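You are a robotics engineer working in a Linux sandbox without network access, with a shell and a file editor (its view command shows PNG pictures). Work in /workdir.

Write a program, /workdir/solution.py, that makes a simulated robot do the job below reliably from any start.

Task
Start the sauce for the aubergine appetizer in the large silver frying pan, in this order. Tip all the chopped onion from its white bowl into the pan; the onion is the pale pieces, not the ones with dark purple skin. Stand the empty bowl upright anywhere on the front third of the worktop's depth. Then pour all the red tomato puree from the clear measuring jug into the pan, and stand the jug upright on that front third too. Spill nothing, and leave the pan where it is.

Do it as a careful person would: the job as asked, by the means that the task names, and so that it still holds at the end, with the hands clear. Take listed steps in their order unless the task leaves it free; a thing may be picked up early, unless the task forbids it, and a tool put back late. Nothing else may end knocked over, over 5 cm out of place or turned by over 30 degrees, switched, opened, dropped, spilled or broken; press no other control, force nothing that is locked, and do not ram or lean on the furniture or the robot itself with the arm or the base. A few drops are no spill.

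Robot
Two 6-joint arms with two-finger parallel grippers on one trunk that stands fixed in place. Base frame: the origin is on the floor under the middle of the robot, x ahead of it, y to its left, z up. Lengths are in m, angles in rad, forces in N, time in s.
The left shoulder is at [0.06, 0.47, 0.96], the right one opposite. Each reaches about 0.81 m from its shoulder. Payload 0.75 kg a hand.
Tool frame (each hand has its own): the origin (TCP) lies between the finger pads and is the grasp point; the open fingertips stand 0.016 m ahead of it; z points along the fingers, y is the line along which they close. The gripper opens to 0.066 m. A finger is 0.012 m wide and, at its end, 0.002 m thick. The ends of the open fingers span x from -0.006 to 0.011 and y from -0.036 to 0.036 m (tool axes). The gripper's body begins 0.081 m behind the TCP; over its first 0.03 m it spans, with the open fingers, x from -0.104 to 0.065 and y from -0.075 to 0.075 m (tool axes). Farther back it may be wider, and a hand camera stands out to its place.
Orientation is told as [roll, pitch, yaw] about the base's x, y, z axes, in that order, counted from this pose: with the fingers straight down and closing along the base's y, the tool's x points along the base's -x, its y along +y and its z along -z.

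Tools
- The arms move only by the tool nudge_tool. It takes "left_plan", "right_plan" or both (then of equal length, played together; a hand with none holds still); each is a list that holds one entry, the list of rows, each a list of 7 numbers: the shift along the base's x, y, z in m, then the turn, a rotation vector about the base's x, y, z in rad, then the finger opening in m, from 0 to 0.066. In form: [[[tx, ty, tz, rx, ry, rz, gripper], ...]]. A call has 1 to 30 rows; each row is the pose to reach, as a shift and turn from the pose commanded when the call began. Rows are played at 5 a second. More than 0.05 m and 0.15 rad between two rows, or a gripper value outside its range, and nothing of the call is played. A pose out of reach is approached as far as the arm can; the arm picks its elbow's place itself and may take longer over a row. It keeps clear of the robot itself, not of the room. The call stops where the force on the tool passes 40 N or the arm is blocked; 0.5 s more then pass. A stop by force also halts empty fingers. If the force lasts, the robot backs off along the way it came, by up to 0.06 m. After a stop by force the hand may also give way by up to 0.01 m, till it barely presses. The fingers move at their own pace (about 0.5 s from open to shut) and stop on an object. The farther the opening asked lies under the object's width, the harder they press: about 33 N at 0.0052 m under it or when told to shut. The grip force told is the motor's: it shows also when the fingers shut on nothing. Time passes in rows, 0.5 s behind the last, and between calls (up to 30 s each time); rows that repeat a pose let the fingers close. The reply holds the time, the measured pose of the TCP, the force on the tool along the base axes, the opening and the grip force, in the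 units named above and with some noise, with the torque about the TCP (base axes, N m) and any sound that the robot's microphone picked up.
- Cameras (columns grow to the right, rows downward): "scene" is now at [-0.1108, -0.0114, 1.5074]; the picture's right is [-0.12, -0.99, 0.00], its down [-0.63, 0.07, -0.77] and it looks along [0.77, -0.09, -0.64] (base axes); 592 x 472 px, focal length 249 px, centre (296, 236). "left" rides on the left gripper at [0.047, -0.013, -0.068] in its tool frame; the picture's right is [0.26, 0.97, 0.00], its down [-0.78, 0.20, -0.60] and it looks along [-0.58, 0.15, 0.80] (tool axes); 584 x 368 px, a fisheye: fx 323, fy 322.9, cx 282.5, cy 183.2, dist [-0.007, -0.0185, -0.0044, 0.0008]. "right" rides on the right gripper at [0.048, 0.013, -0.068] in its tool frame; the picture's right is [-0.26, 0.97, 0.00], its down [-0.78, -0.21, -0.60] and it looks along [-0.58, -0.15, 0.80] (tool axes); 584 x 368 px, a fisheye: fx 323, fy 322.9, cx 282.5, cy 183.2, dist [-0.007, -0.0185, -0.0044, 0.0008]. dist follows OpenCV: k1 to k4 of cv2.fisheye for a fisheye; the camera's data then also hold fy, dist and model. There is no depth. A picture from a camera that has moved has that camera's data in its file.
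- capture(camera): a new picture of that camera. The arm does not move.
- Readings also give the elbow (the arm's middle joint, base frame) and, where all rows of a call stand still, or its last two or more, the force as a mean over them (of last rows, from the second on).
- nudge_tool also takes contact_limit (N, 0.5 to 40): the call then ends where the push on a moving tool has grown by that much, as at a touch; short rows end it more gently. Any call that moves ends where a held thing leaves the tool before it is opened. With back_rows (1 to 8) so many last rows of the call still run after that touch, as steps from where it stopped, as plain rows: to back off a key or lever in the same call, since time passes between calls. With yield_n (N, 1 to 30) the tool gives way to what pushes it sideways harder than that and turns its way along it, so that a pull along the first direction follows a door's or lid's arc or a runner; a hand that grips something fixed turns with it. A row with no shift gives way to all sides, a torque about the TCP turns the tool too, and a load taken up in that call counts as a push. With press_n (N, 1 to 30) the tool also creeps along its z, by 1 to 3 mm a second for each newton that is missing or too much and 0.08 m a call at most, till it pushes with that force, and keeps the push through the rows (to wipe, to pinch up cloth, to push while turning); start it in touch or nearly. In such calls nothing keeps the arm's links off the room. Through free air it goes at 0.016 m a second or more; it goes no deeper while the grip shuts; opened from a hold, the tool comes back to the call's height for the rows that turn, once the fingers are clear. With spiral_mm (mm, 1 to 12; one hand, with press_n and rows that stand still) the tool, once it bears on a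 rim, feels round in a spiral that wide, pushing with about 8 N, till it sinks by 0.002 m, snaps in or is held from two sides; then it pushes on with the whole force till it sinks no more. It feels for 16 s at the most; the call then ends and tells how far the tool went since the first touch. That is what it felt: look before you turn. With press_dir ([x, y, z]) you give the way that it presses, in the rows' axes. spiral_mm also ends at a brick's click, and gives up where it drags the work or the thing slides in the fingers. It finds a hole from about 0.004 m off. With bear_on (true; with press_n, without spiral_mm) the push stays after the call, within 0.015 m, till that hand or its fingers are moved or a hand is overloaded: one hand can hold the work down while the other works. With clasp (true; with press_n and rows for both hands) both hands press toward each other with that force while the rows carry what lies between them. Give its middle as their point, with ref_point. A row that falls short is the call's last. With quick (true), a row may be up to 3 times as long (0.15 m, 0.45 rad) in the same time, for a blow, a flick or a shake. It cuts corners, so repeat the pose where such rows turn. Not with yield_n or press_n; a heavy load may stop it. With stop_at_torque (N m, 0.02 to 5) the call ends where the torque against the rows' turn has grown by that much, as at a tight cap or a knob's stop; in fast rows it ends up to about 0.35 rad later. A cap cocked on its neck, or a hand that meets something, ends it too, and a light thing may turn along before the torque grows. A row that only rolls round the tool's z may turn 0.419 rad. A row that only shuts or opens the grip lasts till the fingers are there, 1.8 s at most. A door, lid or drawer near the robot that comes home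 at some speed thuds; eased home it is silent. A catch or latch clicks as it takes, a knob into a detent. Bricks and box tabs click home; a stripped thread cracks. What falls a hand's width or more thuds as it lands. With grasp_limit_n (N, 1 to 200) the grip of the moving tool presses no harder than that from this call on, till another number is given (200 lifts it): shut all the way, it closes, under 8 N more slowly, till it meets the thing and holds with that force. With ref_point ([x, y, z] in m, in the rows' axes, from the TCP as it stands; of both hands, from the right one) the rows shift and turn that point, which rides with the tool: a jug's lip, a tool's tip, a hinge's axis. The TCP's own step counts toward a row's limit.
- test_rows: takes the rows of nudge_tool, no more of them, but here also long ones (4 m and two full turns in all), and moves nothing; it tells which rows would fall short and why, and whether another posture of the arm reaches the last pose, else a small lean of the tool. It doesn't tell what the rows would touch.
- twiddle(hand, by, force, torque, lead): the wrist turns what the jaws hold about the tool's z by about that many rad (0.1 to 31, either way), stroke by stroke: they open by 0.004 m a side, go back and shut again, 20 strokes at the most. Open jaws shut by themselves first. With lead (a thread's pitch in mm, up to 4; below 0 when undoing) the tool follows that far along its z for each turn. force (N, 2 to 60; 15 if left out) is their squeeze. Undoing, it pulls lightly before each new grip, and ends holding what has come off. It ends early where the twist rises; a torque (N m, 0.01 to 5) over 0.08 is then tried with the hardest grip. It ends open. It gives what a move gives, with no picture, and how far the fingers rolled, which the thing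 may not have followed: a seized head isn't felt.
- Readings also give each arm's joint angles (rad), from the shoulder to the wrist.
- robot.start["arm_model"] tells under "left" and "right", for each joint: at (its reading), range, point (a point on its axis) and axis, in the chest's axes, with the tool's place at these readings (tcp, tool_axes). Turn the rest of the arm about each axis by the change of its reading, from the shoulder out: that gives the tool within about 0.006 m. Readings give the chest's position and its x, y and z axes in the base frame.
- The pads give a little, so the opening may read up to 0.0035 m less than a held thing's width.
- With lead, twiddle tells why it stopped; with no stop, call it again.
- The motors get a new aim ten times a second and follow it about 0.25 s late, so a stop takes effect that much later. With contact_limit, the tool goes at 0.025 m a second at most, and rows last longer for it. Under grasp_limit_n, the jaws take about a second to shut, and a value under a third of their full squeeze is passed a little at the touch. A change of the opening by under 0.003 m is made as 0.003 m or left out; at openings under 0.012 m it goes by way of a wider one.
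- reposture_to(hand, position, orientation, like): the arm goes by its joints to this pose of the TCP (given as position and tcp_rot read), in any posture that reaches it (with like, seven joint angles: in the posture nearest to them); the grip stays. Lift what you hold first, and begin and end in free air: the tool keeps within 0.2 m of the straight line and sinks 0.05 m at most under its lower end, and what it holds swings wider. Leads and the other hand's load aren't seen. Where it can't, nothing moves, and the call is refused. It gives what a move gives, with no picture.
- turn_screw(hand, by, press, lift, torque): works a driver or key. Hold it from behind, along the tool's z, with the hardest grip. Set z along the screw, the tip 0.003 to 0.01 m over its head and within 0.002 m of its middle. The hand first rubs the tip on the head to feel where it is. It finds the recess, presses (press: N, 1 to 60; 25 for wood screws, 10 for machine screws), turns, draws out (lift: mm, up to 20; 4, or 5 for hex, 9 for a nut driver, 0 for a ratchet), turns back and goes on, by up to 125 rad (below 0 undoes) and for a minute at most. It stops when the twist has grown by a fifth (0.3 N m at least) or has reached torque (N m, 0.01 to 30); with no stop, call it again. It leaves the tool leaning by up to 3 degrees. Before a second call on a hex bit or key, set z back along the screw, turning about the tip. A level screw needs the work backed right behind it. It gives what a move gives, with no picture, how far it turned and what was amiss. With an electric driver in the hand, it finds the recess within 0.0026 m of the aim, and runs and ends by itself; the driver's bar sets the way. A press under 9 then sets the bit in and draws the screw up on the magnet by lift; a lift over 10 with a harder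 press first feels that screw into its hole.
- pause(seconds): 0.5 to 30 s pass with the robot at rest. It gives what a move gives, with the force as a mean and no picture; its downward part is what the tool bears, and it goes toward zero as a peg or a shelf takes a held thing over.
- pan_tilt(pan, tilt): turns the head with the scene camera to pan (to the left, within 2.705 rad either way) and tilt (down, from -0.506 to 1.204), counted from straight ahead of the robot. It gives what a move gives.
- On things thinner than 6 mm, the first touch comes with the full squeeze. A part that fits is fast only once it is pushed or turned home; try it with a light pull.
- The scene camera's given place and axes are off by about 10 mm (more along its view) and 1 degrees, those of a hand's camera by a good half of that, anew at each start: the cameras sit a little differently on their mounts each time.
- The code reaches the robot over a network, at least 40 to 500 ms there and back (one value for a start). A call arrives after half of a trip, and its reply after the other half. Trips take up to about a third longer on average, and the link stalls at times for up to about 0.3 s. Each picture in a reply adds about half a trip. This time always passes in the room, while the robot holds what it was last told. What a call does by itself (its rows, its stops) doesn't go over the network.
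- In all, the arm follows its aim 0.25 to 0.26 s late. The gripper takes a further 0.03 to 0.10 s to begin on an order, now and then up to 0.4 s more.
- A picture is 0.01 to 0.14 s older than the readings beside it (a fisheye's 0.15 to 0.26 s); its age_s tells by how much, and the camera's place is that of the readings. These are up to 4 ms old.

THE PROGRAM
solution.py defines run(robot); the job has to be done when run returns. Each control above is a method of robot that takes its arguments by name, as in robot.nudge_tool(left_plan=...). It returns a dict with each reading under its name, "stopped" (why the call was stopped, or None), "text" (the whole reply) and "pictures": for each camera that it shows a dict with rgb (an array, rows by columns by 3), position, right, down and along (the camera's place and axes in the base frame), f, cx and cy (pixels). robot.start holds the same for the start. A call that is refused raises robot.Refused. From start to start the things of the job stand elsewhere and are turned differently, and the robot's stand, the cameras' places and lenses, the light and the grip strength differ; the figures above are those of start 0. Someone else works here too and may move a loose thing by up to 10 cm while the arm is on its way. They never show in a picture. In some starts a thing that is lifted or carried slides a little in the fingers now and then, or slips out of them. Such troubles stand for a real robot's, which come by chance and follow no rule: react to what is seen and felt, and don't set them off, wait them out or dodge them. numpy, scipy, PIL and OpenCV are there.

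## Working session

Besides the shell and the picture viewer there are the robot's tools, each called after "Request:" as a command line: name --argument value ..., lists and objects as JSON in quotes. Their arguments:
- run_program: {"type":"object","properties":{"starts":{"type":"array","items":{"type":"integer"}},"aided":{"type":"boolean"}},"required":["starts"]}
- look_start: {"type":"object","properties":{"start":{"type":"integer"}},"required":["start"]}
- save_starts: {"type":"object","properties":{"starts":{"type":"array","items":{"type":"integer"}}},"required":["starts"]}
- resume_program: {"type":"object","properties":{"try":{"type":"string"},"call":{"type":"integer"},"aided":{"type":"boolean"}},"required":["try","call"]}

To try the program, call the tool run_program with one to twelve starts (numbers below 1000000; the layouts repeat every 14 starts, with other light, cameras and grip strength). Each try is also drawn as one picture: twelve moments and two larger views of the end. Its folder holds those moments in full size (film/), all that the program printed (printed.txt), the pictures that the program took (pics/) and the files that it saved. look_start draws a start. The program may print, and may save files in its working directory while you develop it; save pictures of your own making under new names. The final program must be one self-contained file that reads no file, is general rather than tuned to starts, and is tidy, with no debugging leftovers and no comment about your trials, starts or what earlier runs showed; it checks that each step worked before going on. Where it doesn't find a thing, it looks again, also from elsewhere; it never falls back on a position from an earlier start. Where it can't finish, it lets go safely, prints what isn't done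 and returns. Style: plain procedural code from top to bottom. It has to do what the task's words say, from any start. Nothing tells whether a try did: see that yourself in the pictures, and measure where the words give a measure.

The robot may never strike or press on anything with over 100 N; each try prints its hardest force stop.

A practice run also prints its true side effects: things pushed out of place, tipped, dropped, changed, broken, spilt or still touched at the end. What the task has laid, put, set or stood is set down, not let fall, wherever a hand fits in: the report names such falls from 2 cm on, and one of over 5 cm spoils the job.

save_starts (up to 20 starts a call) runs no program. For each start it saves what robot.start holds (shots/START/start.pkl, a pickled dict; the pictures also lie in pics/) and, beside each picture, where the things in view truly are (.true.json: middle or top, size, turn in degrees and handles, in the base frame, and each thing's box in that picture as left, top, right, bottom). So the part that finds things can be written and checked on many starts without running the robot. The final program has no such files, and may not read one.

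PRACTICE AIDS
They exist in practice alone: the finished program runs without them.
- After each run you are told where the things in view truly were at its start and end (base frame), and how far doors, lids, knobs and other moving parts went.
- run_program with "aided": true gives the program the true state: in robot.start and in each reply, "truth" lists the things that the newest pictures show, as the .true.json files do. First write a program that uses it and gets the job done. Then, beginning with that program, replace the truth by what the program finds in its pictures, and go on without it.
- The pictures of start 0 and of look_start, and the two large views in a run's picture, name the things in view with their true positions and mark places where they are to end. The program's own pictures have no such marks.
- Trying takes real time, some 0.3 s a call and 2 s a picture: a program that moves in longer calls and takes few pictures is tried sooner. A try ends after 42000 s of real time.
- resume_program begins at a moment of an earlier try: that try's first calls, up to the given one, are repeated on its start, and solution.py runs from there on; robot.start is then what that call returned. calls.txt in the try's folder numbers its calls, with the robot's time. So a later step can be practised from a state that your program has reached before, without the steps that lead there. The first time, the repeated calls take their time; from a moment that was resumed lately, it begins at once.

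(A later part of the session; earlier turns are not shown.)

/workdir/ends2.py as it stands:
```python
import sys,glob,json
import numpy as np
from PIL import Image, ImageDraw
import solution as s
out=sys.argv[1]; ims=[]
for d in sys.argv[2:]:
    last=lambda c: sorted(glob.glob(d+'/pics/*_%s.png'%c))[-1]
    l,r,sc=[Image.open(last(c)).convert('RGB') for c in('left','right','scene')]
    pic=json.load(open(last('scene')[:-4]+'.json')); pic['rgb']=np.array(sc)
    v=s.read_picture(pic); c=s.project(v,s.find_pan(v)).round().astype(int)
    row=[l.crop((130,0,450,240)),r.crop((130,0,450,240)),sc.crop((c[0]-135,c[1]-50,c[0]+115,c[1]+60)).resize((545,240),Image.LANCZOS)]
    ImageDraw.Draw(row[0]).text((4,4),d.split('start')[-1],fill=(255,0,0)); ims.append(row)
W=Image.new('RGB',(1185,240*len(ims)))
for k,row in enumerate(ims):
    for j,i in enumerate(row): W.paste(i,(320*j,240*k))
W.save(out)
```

```bash
cd /workdir && cmp solution.py solution_021.py && echo same && ls runs | grep '^022' && python3 ends2.py v/m1.png runs/022_start13[6-9] runs/022_start14[01]; python3 ends2.py v/m2.png runs/022_start14[2-7]; ls -la v/m1.png v/m2.png; wc solution.py
```

```text
same
022_start136
022_start137
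022_start138
022_start139
022_start140
022_start141
022_start142
022_start143
022_start144
022_start145
022_start146
022_start147
-rw-r--r-- 1 agent agent 2060549 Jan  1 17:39 v/m1.png
-rw-r--r-- 1 agent agent 2163944 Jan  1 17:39 v/m2.png
  890  5524 42379 solution.py
```

View /workdir/v/m1.png

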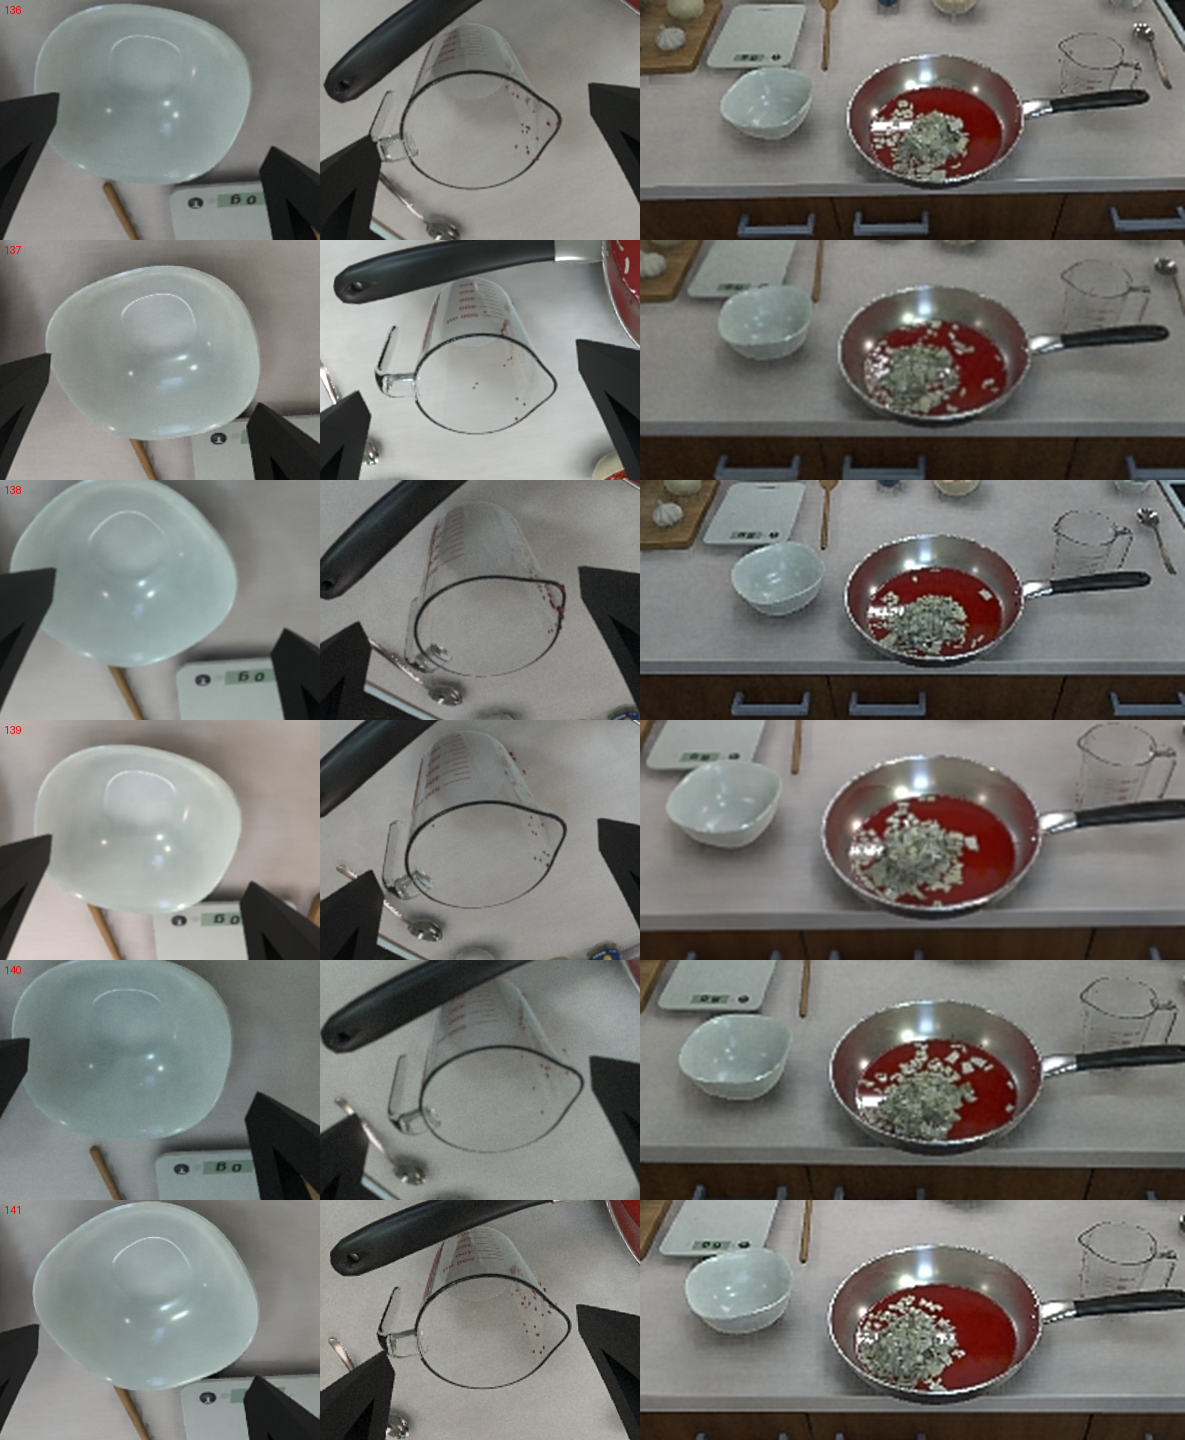

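View /workdir/v/m2.png

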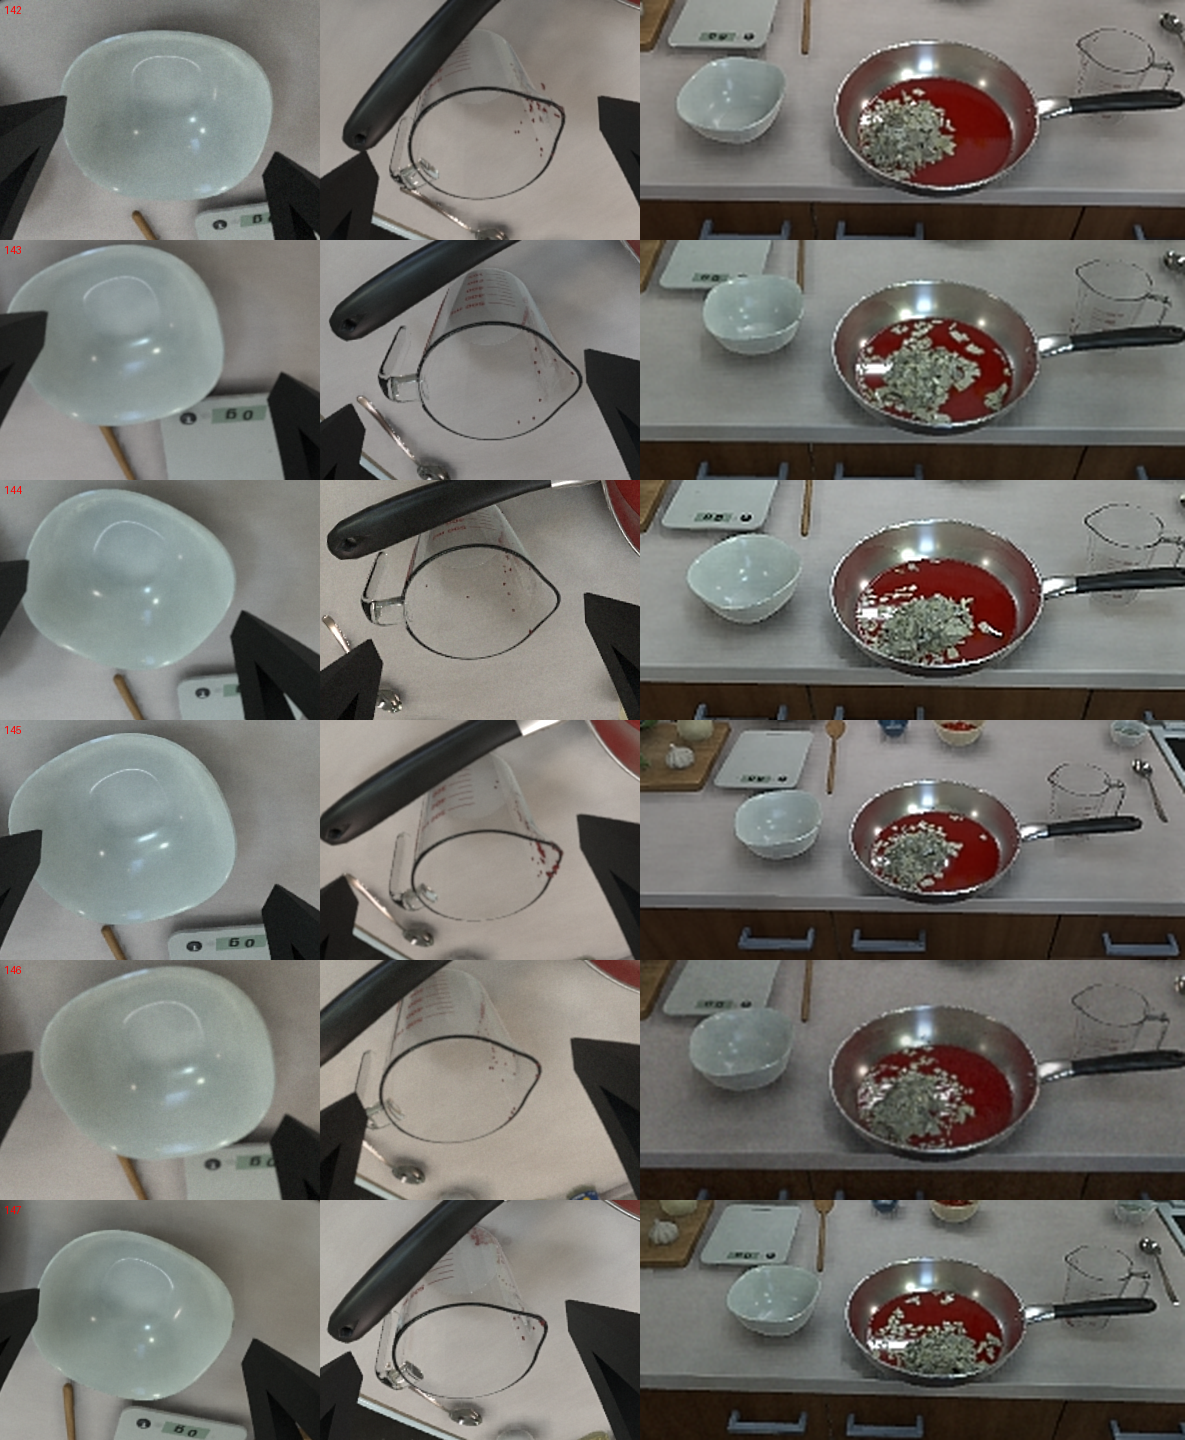

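```bash
cd /workdir && python3 -m py_compile solution.py && echo compiles && grep -nE "open\(|imwrite|imread|pickle|truth|np\.save|np\.load|^import|^from|trace|debug|start [0-9]" solution.py; echo ---; sed -n 1,450p solution.py
```

```text
compiles
8:import cv2
9:import numpy as np
10:from scipy.ndimage import gaussian_filter, gaussian_filter1d, map_coordinates
11:from scipy.optimize import least_squares
12:from scipy.spatial.transform import Rotation
---
"""Tip the onion into the frying pan, then pour the tomato puree into it.

The head camera finds the things, a hand camera fits the rim of each vessel, and each vessel is
tipped about its lip along a path that is checked against a model of the arm.
A pose is a pair (position, rotation matrix) in the base frame. A vessel's own frame lies in the
middle of its rim with z up; the jug's x points to its spout.
"""
import cv2
import numpy as np
from scipy.ndimage import gaussian_filter, gaussian_filter1d, map_coordinates
from scipy.optimize import least_squares
from scipy.spatial.transform import Rotation

UP = np.array([0.0, 0.0, 1.0])
FINGERS_DOWN = np.diag([-1.0, 1.0, -1.0])
OPEN = 0.066

# Sizes of the worktop and the pan.
WORKTOP_HEIGHT, WORKTOP_THICKNESS, FRONT_THIRD = 0.86, 0.045, 0.25
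PAN_RADIUS, PAN_HEIGHT = 0.1445, 0.06
PAN_HANDLE_END, PAN_HANDLE_HEIGHT = 0.35, 0.091

CLEARANCE = 0.025       # kept under the hand and a tipped vessel
LIP_HEIGHT = 0.015      # least height of the pouring lip over the pan's rim
READY = 0.07            # distance from the grasp at which the last look is taken
TRAVEL_HEIGHT = 1.06    # an empty hand crosses the worktop no lower than this
EASY = 0.6              # an ease of reach that is ample
HEAD_DIRECTIONS = ((0.0, 0.75), (0.25, 0.7), (-0.25, 0.7), (0.0, 0.5), (0.5, 0.8), (-0.5, 0.8))

# The arms: links, joint ranges, the outline of an open fingertip and a hull of the hand (tool axes).
SHOULDER = {"left": np.array([0.06, 0.47, 0.96]), "right": np.array([0.06, -0.47, 0.96])}
UPPER_ARM, FOREARM, HAND_LENGTH, ELBOW_OFFSET = 0.306, 0.3, 0.2, 0.197
JOINT_LOW = np.array([-3.05, -1.81, 0.03, -3.05, -1.83, -3.05])
JOINT_HIGH = np.array([3.05, 1.22, 3.10, 3.05, 2.19, 3.05])
FINGERTIP = np.array([[0.013, 0.0412, -0.009], [0.0065, 0.034, 0.016],
                      [-0.0021, 0.033, 0.016], [-0.0079, 0.033, -0.009]])
HAND_HULL = np.array([[x, y, z] for xs, ys, zs in (
    ((-0.03, 0.03), (-0.075, 0, 0.075), (-0.081, -0.111)),
    ((-0.112, -0.065), (-0.025, 0.025), (-0.1, -0.145)),
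    ((0.056,), (-0.02, 0.02), (-0.062,)),
    ((-0.04, 0.04), (-0.04, 0.04), (-0.16, -0.22))) for x in xs for y in ys for z in zs])


class Unfinished(Exception):
    """The job can't be carried on."""


# ---------------------------------------------------------------- geometry

def turn(vector):
    return Rotation.from_rotvec(vector).as_matrix()


def yaw(angle):
    return turn(np.multiply.outer(angle, UP))


def pitch(angle):
    return turn(np.multiply.outer(angle, [0.0, 1.0, 0.0]))


def swing(start, end):
    """The rotation vector that takes one frame to another."""
    return Rotation.from_matrix(end @ start.T).as_rotvec()


def heading(vector):
    return np.arctan2(vector[1], vector[0])


def wrapped(angle):
    return (angle + np.pi) % (2 * np.pi) - np.pi


def level(angle):
    return np.array([np.cos(angle), np.sin(angle), 0.0])


def pointing(azimuth, dip):
    """Tool rotation with the fingers along an azimuth, dipped below the level, closing level."""
    return yaw(azimuth) @ pitch(dip - np.pi / 2) @ FINGERS_DOWN


def levelling(rotation):
    """The smallest turn that sets this frame's z upright."""
    axis = np.cross(rotation[:, 2], UP)
    return turn(axis * np.arccos(np.clip(rotation[2, 2], -1, 1)) / (np.linalg.norm(axis) + 1e-12))


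def between(poses, step=0.03, step_turn=0.12):
    """The way through these poses, cut into steps."""
    way = [poses[0]]
    for (p0, r0), (p1, r1) in zip(poses[:-1], poses[1:]):
        whole = swing(r0, r1)
        count = int(max(np.linalg.norm(p1 - p0) / step, np.linalg.norm(whole) / step_turn) + 0.999) or 1
        shares = np.arange(1, count + 1)[:, None] / count
        way += zip(p0 + shares * (p1 - p0), turn(shares * whole) @ r0)
    return way


def nearest(way, pose):
    """The index of the pose on this way that is most like the given one."""
    return np.argmin([np.linalg.norm(p - pose[0]) + 0.2 * np.linalg.norm(swing(r, pose[1])) for p, r in way])


def ease_of_reach(hand, poses):
    """Least room to full stretch, joint ends and a straight wrist; below 0 the arm can't follow."""
    points, frames = np.array([p for p, _ in poses]), np.array([r for _, r in poses])
    wrist = points - HAND_LENGTH * frames[:, :, 2] - SHOULDER[hand]
    distance = np.linalg.norm(wrist, axis=1)
    span = np.clip(distance, 0.05, UPPER_ARM + FOREARM - 1e-4)
    waist = np.arctan2(wrist[:, 1], wrist[:, 0])
    lean = np.arctan2(np.hypot(wrist[:, 0], wrist[:, 1]), wrist[:, 2])
    upper = lean - np.arccos((UPPER_ARM ** 2 + span ** 2 - FOREARM ** 2) / (2 * UPPER_ARM * span))
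    fore = lean + np.arccos((FOREARM ** 2 + span ** 2 - UPPER_ARM ** 2) / (2 * FOREARM * span))
    tool = (yaw(waist) @ pitch(fore)).transpose(0, 2, 1) @ frames
    joints = np.c_[waist, upper - ELBOW_OFFSET, fore - upper + ELBOW_OFFSET,
                   np.unwrap(np.arctan2(tool[:, 1, 2], tool[:, 0, 2])),
                   np.arccos(np.clip(tool[:, 2, 2], -1, 1)),
                   np.unwrap(np.arctan2(tool[:, 2, 1], -tool[:, 2, 0]))]
    return min((UPPER_ARM + FOREARM - distance.max()) / 0.06,
               np.minimum(joints - JOINT_LOW, JOINT_HIGH - joints).min() / 0.25,
               (joints[:, 4].min() - 0.1) / 0.3)


# ---------------------------------------------------------------- the two vessels

ROUND = np.linspace(-np.pi, np.pi, 120, endpoint=False)
CIRCLE = np.c_[np.cos(ROUND), np.sin(ROUND), 0 * ROUND]
DISC = np.vstack([CIRCLE * np.sqrt(share) for share in np.linspace(0.02, 1, 25)])
SPOUT = np.exp(-(ROUND / 0.31) ** 2)[:, None]

# mark: how the rim shows in a picture; telltale: the part of the rim that tells how the vessel is turned;
# in sight: where the rim's middle should lie for a look (tool axes); grasp: the tool's pose in the vessel's frame;
# carry: height of the foot while carried; tilts, tilt rates: the stages of tipping (degrees, degrees a second);
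# rolls: angles between the vessel's x and the way it tips, in order of liking (degrees).
BOWL = {
    "name": "bowl", "hand": "left", "height": 0.068, "radius": 0.0766, "lip": 0.0766,
    "mark": "green", "rim": CIRCLE * (0.0766 - 0.0026 * np.cos(4 * ROUND))[:, None], "symmetry": 4,
    "telltale": np.full(len(ROUND), True),
    "body": np.vstack([CIRCLE[::8] * r - UP * d for r, d in ((0.079, 0), (0.063, 0.04), (0.04, 0.068))]),
    "in sight": np.array([-0.055, 0, 0.13]), "look turn": 0,
    "grasp": (np.array([-0.0703, 0, -0.0125]), pitch(np.radians(-16)) @ pointing(np.pi / 2, np.pi / 4)),
    "opening": 0.04, "held width": (0.0012, 0.012), "carry": 0.11,
    "tilts": (0, 40, 125), "tilt rates": (25, 14), "rolls": (-30, -20, -40), "shakes": 2,
}
JUG = {
    "name": "jug", "hand": "right", "height": 0.119, "radius": 0.048, "lip": 0.058,
    "mark": "line", "rim": CIRCLE * (0.048 + 0.01 * SPOUT), "symmetry": 1,
    "telltale": np.abs(ROUND) < 0.4,
    "body": np.vstack([CIRCLE[::8] * r - UP * d for r, d in ((0.058, 0), (0.046, 0.06), (0.042, 0.119))]),
    "in sight": np.array([-0.065, -0.012, 0.12]), "look turn": -55,
    "grasp": (np.array([-0.043, 0, -0.014]), pitch(np.radians(-3)) @ pointing(-np.pi / 2, np.pi / 4)),
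    "opening": 0.034, "held width": (0.0012, 0.014), "carry": 0.125,
    "tilts": (15, 40, 95, 126), "tilt rates": (22, 5, 12), "rolls": (30, 20, 40), "shakes": 0,
}


# ---------------------------------------------------------------- pictures

def read_picture(picture):
    """Add the camera's axes, layers of brightness and colour, and a mask of big dark things."""
    view = dict(picture, position=np.array(picture["position"], float))
    view["axes"] = np.array([picture["right"], picture["down"], picture["along"]]).T
    rgb = cv2.GaussianBlur(picture["rgb"].astype(np.float32), (0, 0), 0.9)
    log = np.log(rgb + 6)
    view["light"] = np.log(rgb.mean(2) + 6)
    view["green"] = log[..., 1] - log[..., 0]
    view["dark"] = -0.2 * view["light"]
    view["blue"] = log[..., 2] - log[..., 1]
    view["red"] = (log[..., 0] - log[..., 1:].max(2) > 0.45).astype(np.float32)
    dark = (rgb.max(2) < 0.38 * np.percentile(rgb.max(2), 80)).astype(np.uint8)
    dark = cv2.morphologyEx(dark, cv2.MORPH_OPEN, np.ones((11, 11)))
    view["hidden"] = cv2.dilate(dark, np.ones((7, 7))).astype(np.float32)
    return view


def project(view, points):
    x, y, z = np.moveaxis((points - view["position"]) @ view["axes"], -1, 0)
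    if view.get("model") == "fisheye":
        off = np.hypot(x, y) + 1e-12
        angle = np.arctan2(off, z)
        scale = angle * np.polyval([*view["dist"][::-1], 1], np.minimum(angle, 1.3) ** 2) / off
    else:
        scale = 1 / np.maximum(z, 1e-3)
    return np.stack([view["cx"] + view["f"] * scale * x, view["cy"] + view.get("fy", view["f"]) * scale * y], -1)


def sample(image, pixels, outside=None):
    mode = {"mode": "nearest"} if outside is None else {"cval": outside}
    return map_coordinates(image, [pixels[..., 1], pixels[..., 0]], order=1, **mode)


def plane(middle, half_x, half_y, cell):
    """A level grid of points around this middle; x runs down its rows."""
    x, y = np.meshgrid(np.arange(-half_x, half_x, cell), np.arange(-half_y, half_y, cell), indexing="ij")
    return np.stack([x, y, 0 * x], -1) + middle


def ring_scores(view, grid, radius, mark):
    """For each grid point, how well the picture shows a level ring around it.

    A "green" ring is greener inside than outside, a "dark" one darker, a "line" ring is a thin dark line.
    """
    cell = grid[0, 1, 1] - grid[0, 0, 1]
    pixels = project(view, grid)
    shown = 1 - sample(view["hidden"], pixels, outside=1)
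    half, blur = int(radius / cell) + 6, 0.003 / cell
    x, y = np.mgrid[-half:half + 1, -half:half + 1] * cell
    off = np.hypot(x, y) + 1e-9
    ring = np.exp(-((off - radius) / max(cell, 0.003)) ** 2)
    ring /= ring.sum()
    if mark == "line":
        light = sample(view["light"], pixels)
        xx, xy, yy = (gaussian_filter(light, blur, order) * blur ** 2 for order in ((2, 0), (1, 1), (0, 2)))
        across = np.hypot(xx - yy, 2 * xy) + 1e-9
        depth = np.maximum(xx + yy + across, 0) / 2
        weight = shown * depth / (depth + 0.01) / across
        return (cv2.filter2D((xx - yy) * weight, -1, ring * (x * x - y * y) / off ** 2)
                + cv2.filter2D(2 * xy * weight, -1, ring * 2 * x * y / off ** 2))
    dx, dy = np.gradient(cv2.GaussianBlur(sample(view[mark], pixels), (0, 0), blur), cell)
    weight = shown / (np.hypot(dx, dy) + 3)
    return -cv2.filter2D(dx * weight, -1, ring * x / off) - cv2.filter2D(dy * weight, -1, ring * y / off)


def peaks(scores, grid, count, apart):
    """The best grid points with their scores, no two nearer than `apart`."""
    scores, found = scores.copy(), []
    for _ in range(count):
        at = np.unravel_index(scores.argmax(), scores.shape)
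        found.append((grid[at], scores[at]))
        scores[np.linalg.norm(grid - grid[at], axis=-1) < apart] = -1
    return found


def seek_outline(view, outline, mark, reach):
    """Across each pixel of a closed outline, find the mark within reach.

    Gives the offsets' directions, the pixels found, which were found and which could be seen.
    """
    along = np.roll(outline, -1, 0) - np.roll(outline, 1, 0)
    along /= np.linalg.norm(along, axis=1, keepdims=True) + 1e-9
    outward = np.c_[along[:, 1], -along[:, 0]]
    outward *= np.sign(((outline - outline.mean(0)) * outward).sum())
    offsets = np.arange(-reach - 4, reach + 4.1, 0.5)
    pixels = (outline[:, None, None] + outward[:, None, None] * offsets[:, None, None]
              + along[:, None, None] * np.arange(-2, 3)[:, None])
    if mark == "line":
        strength = gaussian_filter1d(sample(view["light"], pixels).mean(2), 2.5, order=2) / 0.002
    else:
        strength = -gaussian_filter1d(sample(view[mark], pixels).mean(2), 2, order=1) / 0.003
    hidden = sample(view["hidden"], pixels, outside=1).max(2) > 0
    strength[hidden | (np.abs(offsets) > reach)] = 0
    seen = ~hidden[:, len(offsets) // 2]
    return outward, outline + outward * offsets[strength.argmax(1), None], (strength.max(1) > 1) & seen, seen


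def fit_rim(view, rim, mark, pose, slack, reaches):
    """Move a rim onto its mark in the picture; slack is the doubt in its three shifts and three turns.

    Gives the pose, which rim points match and which could be seen.
    """
    def moved(change):
        return pose[0] + change[:3], turn(change[3:]) @ pose[1]

    def misses(change):
        middle, frame = moved(change)
        return ((project(view, rim @ frame.T + middle) - target) * outward).sum(1)

    def cost(change):
        miss = misses(change)[found] / max(0.8, reach / 5)
        return np.r_[np.sign(miss) * np.sqrt(np.log1p(miss ** 2)), change / slack]

    change = np.zeros(6)
    for reach in reaches:
        middle, frame = moved(change)
        outward, target, found, seen = seek_outline(view, project(view, rim @ frame.T + middle), mark, reach)
        change = least_squares(cost, change, x_scale=slack, max_nfev=12).x
    return moved(change), found & (np.abs(misses(change)) < reach / 2), seen


def mount_offset(view, tool):
    """How far a hand camera sits off its told place (tool axes), judged by the open fingertips, or None."""
    light = np.log(cv2.GaussianBlur(np.minimum(view["rgb"].mean(2), 130), (0, 0), 0.7) + 15)
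    fingers = np.array([FINGERTIP * [1, -1, 1], FINGERTIP]) @ tool[1].T + tool[0]
    offset = np.zeros(3)
    for reach, step in ((80, 1), (6, 0.5)):
        shifts = np.stack(np.meshgrid(*[np.arange(-reach, reach + 0.1, step)] * 2), -1).reshape(-1, 2)
        corners, weakest = [], 1
        for outline in project(view, fingers - tool[1] @ offset):
            contrast = []
            for a, b in zip(outline[:-1], outline[1:]):
                out = np.array([b[1] - a[1], a[0] - b[0]]) / np.linalg.norm(b - a)
                out *= 1.5 * np.sign(out @ ((a + b) / 2 - outline.mean(0)))
                side = (a + np.linspace(0.1, 0.9, 8)[:, None] * (b - a))[:, None] + shifts
                contrast.append(np.clip(sample(light, side + out) - sample(light, side - out), -0.5, 1).mean(0))
            best = np.sum(contrast, 0).argmax()
            corners.append(outline[1] + shifts[best])
            weakest = min(weakest, *(side[best] for side in contrast))
        fit = least_squares(lambda e: (project(view, fingers[:, 1] - tool[1] @ e) - corners).ravel(), offset)
        offset = fit.x
    return offset if np.abs(fit.fun).max() < 3.5 and weakest > 0.07 else None


# ---------------------------------------------------------------- finding things

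def worktop_grid(height, cell=0.003):
    return plane(np.array([0.6, 0.1, WORKTOP_HEIGHT + height]), 0.42, 0.95, cell)


def find_front_edge(view):
    """The worktop's front edge as a point and the direction into the worktop, or None."""
    best = (0.3, None)
    for angle in np.radians(np.arange(-20, 21, 1)):
        grid = plane(np.zeros(3), 0.2, 0.4, 0.005) @ yaw(angle).T + [0.45, 0.1, WORKTOP_HEIGHT - WORKTOP_THICKNESS]
        pixels = project(view, grid)
        step = np.median(np.subtract(*[sample(view["light"] + view["green"], pixels[rows])
                                       for rows in (np.s_[4:], np.s_[:-4])]), axis=1)
        step = gaussian_filter1d(step, 1)
        if step.max() > best[0]:
            best = (step.max(), (grid[step.argmax() + 2].mean(0), level(angle)))
    return best[1]


def find_pan(view):
    """The middle of the pan's rim, or None."""
    grid = worktop_grid(PAN_HEIGHT)
    near, score = peaks(sum(ring_scores(view, grid, PAN_RADIUS, mark) for mark in ("dark", "line")), grid, 1, 0.1)[0]
    slack = np.array([0.01, 0.01, 0.004, 0.005, 0.005, 0.01])
    (middle, _), matching, seen = fit_rim(view, CIRCLE * PAN_RADIUS, "line", (near, np.eye(3)), slack, (4, 3))
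    if score < 0.45 or matching.sum() < max(40, 0.45 * seen.sum()):
        return None
    ray = middle - view["position"]
    return middle + ray * (near[2] - middle[2]) / ray[2]


def find_pan_handle(view, pan):
    """The direction of the dark bar that leads away from the pan."""
    def darkness(angle):
        bar = pan + (PAN_HANDLE_HEIGHT - PAN_HEIGHT - 0.01) * UP + np.outer(np.linspace(0.22, 0.33, 12), level(angle))
        side = 0.035 * level(angle + np.pi / 2)
        left, middle, right = (sample(view["light"], project(view, bar + k * side)) for k in (-1, 0, 1))
        return np.clip(np.minimum(left, right) - middle, 0, 1.5).mean()

    return level(max(ROUND, key=darkness))


def beside_pan(kitchen, points):
    """Which points are over the nearer half of the worktop and outside the pan."""
    depth = depth_of(kitchen, points)
    return (depth > 0) & (depth < 0.35) & (pan_distances(kitchen, points)[0] > PAN_RADIUS + 0.04)


def find_bowl(view, kitchen):
    """The middle of the rim of the small bowl that holds pale pieces and no dark purple ones, or None."""
    grid = worktop_grid(BOWL["height"])
    scores = ring_scores(view, grid, BOWL["radius"], "green") * beside_pan(kitchen, grid)
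    for middle, score in peaks(scores, grid, 5, 0.1):
        inside, rim = project(view, middle + DISC * 0.03 + [0.01, 0, -0.025]), project(view, middle + CIRCLE * 0.07)
        light, green, blue = (sample(view[layer], inside) - np.median(sample(view[layer], rim))
                              for layer in ("light", "green", "blue"))
        pieces = np.median(blue) < -0.04 and light.std() > 0.05
        purple = np.mean((green < -0.12) & (light < -0.6)) > 0.03
        if score > 0.27 and pieces and not purple:
            return middle
    return None


def find_jug(view, kitchen):
    """The middle of the rim above a jug-sized patch of red beside the pan, or None."""
    grid = worktop_grid(JUG["height"])
    red = cv2.GaussianBlur(sample(view["red"], project(view, grid - 0.08 * UP)), (0, 0), 15)
    middle, score = peaks(red * beside_pan(kitchen, grid), grid, 1, 0.1)[0]
    return rings_near(view, JUG, middle, 0.05, 1)[0][0] if score > 0.06 else None


def rings_near(view, vessel, near, within, count):
    """The likeliest middles of this vessel's rim within a distance of a point, with their scores."""
    grid = plane(near, within + 0.1, within + 0.1, 0.002)
    scores = ring_scores(view, grid, vessel["radius"], vessel["mark"])
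    scores[np.linalg.norm(grid - near, axis=-1) > within] = -1
    return peaks(scores, grid, count, 0.03)


def best_fit(view, rim, mark, poses, slack, *schedules):
    """Fit a rim from each of these poses with each schedule of reaches; gives the best fit that stays level."""
    fits = [fit_rim(view, rim, mark, pose, slack, reaches) for pose in poses for reaches in schedules]
    return max(fits, key=lambda fit: fit[1].sum() * (fit[0][1][2, 2] > 0.98))


def find_rim(view, vessel, near):
    """Search a hand camera's picture for a vessel's rim. Gives its pose, or None, and whether its turn is sure."""
    slack = np.array([0.015, 0.015, 0.012, 0.07, 0.07, 0.2])
    rings = [ring for rise in (-0.012, 0, 0.012) for ring in rings_near(view, vessel, near + rise * UP, 0.11, 2)]
    poses = [(middle, np.eye(3)) for middle, _ in sorted(rings, key=lambda ring: -ring[1])[:4]]
    middle, frame = best_fit(view, CIRCLE * vessel["radius"], vessel["mark"], poses, slack, (12, 8), (30, 15, 8))[0]
    angles = np.arange(0, 2 * np.pi / vessel["symmetry"], np.pi / 12)
    poses = [(middle, levelling(frame).T @ yaw(angle)) for angle in angles]
    pose, matching, seen = best_fit(view, vessel["rim"], vessel["mark"], poses, slack, (10, 5, 3, 3))
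    good = (matching.sum() > max(55, 0.75 * seen.sum()) and pose[1][2, 2] > 0.98
            and abs(pose[0][2] - WORKTOP_HEIGHT - vessel["height"]) < 0.035)
    return pose if good else None, matching[vessel["telltale"]].mean() > 0.75


def confirm_rim(view, vessel, pose):
    """The rim's pose, refined in a close picture that may show only a part of it; None if it isn't there."""
    slack = np.array([0.006, 0.006, 0.005, 0.025, 0.025, 0.04])
    poses = [pose] + [(pose[0] + shift, pose[1]) for shift in np.vstack([np.eye(3), -np.eye(3)]) * 0.006]
    fit, matching, seen = best_fit(view, vessel["rim"], vessel["mark"], poses, slack, (8, 5, 3), (25, 15, 8, 5, 3))
    return fit if matching.sum() > max(35, 0.6 * seen.sum()) and np.linalg.norm(fit[0] - pose[0]) < 0.02 else None


def covered_share(view, vessel, pose):
    """How much of the vessel's inside a hand camera sees covered by onion or puree."""
    if vessel is JUG:
        floor = DISC * 0.04 - (vessel["height"] - 0.008) * UP
        return sample(view["red"], project(view, floor @ pose[1].T + pose[0])).mean()
    blue = cv2.GaussianBlur(view["blue"], (0, 0), 2)
    inside, rim = (sample(blue, project(view, points @ pose[1].T + pose[0]))
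                   for points in (DISC * 0.064, CIRCLE * 0.068))
    return np.mean(inside < np.median(rim) - 0.05)


# ---------------------------------------------------------------- planning

def holding(vessel, pose):
    """The tool's pose when it holds the vessel at this pose."""
    return pose[0] + pose[1] @ vessel["grasp"][0], pose[1] @ vessel["grasp"][1]


def raised(pose, rise):
    return pose[0] + rise * UP, pose[1]


def standing(vessel, point):
    """The middle of the vessel's rim when it stands on the worktop under this point."""
    return np.array([point[0], point[1], WORKTOP_HEIGHT + vessel["height"]])


def backed_off(tool, distance):
    return tool[0] - distance * tool[1][:, 2], tool[1]


def pan_distances(kitchen, points):
    """Level distances of points from the pan's middle and from the line of its handle."""
    offset = (points - kitchen["pan"]) * [1, 1, 0]
    along = np.clip(offset @ kitchen["handle"], PAN_RADIUS, PAN_HANDLE_END)
    return np.linalg.norm(offset, axis=-1), np.linalg.norm(offset - along[..., None] * kitchen["handle"], axis=-1)
```

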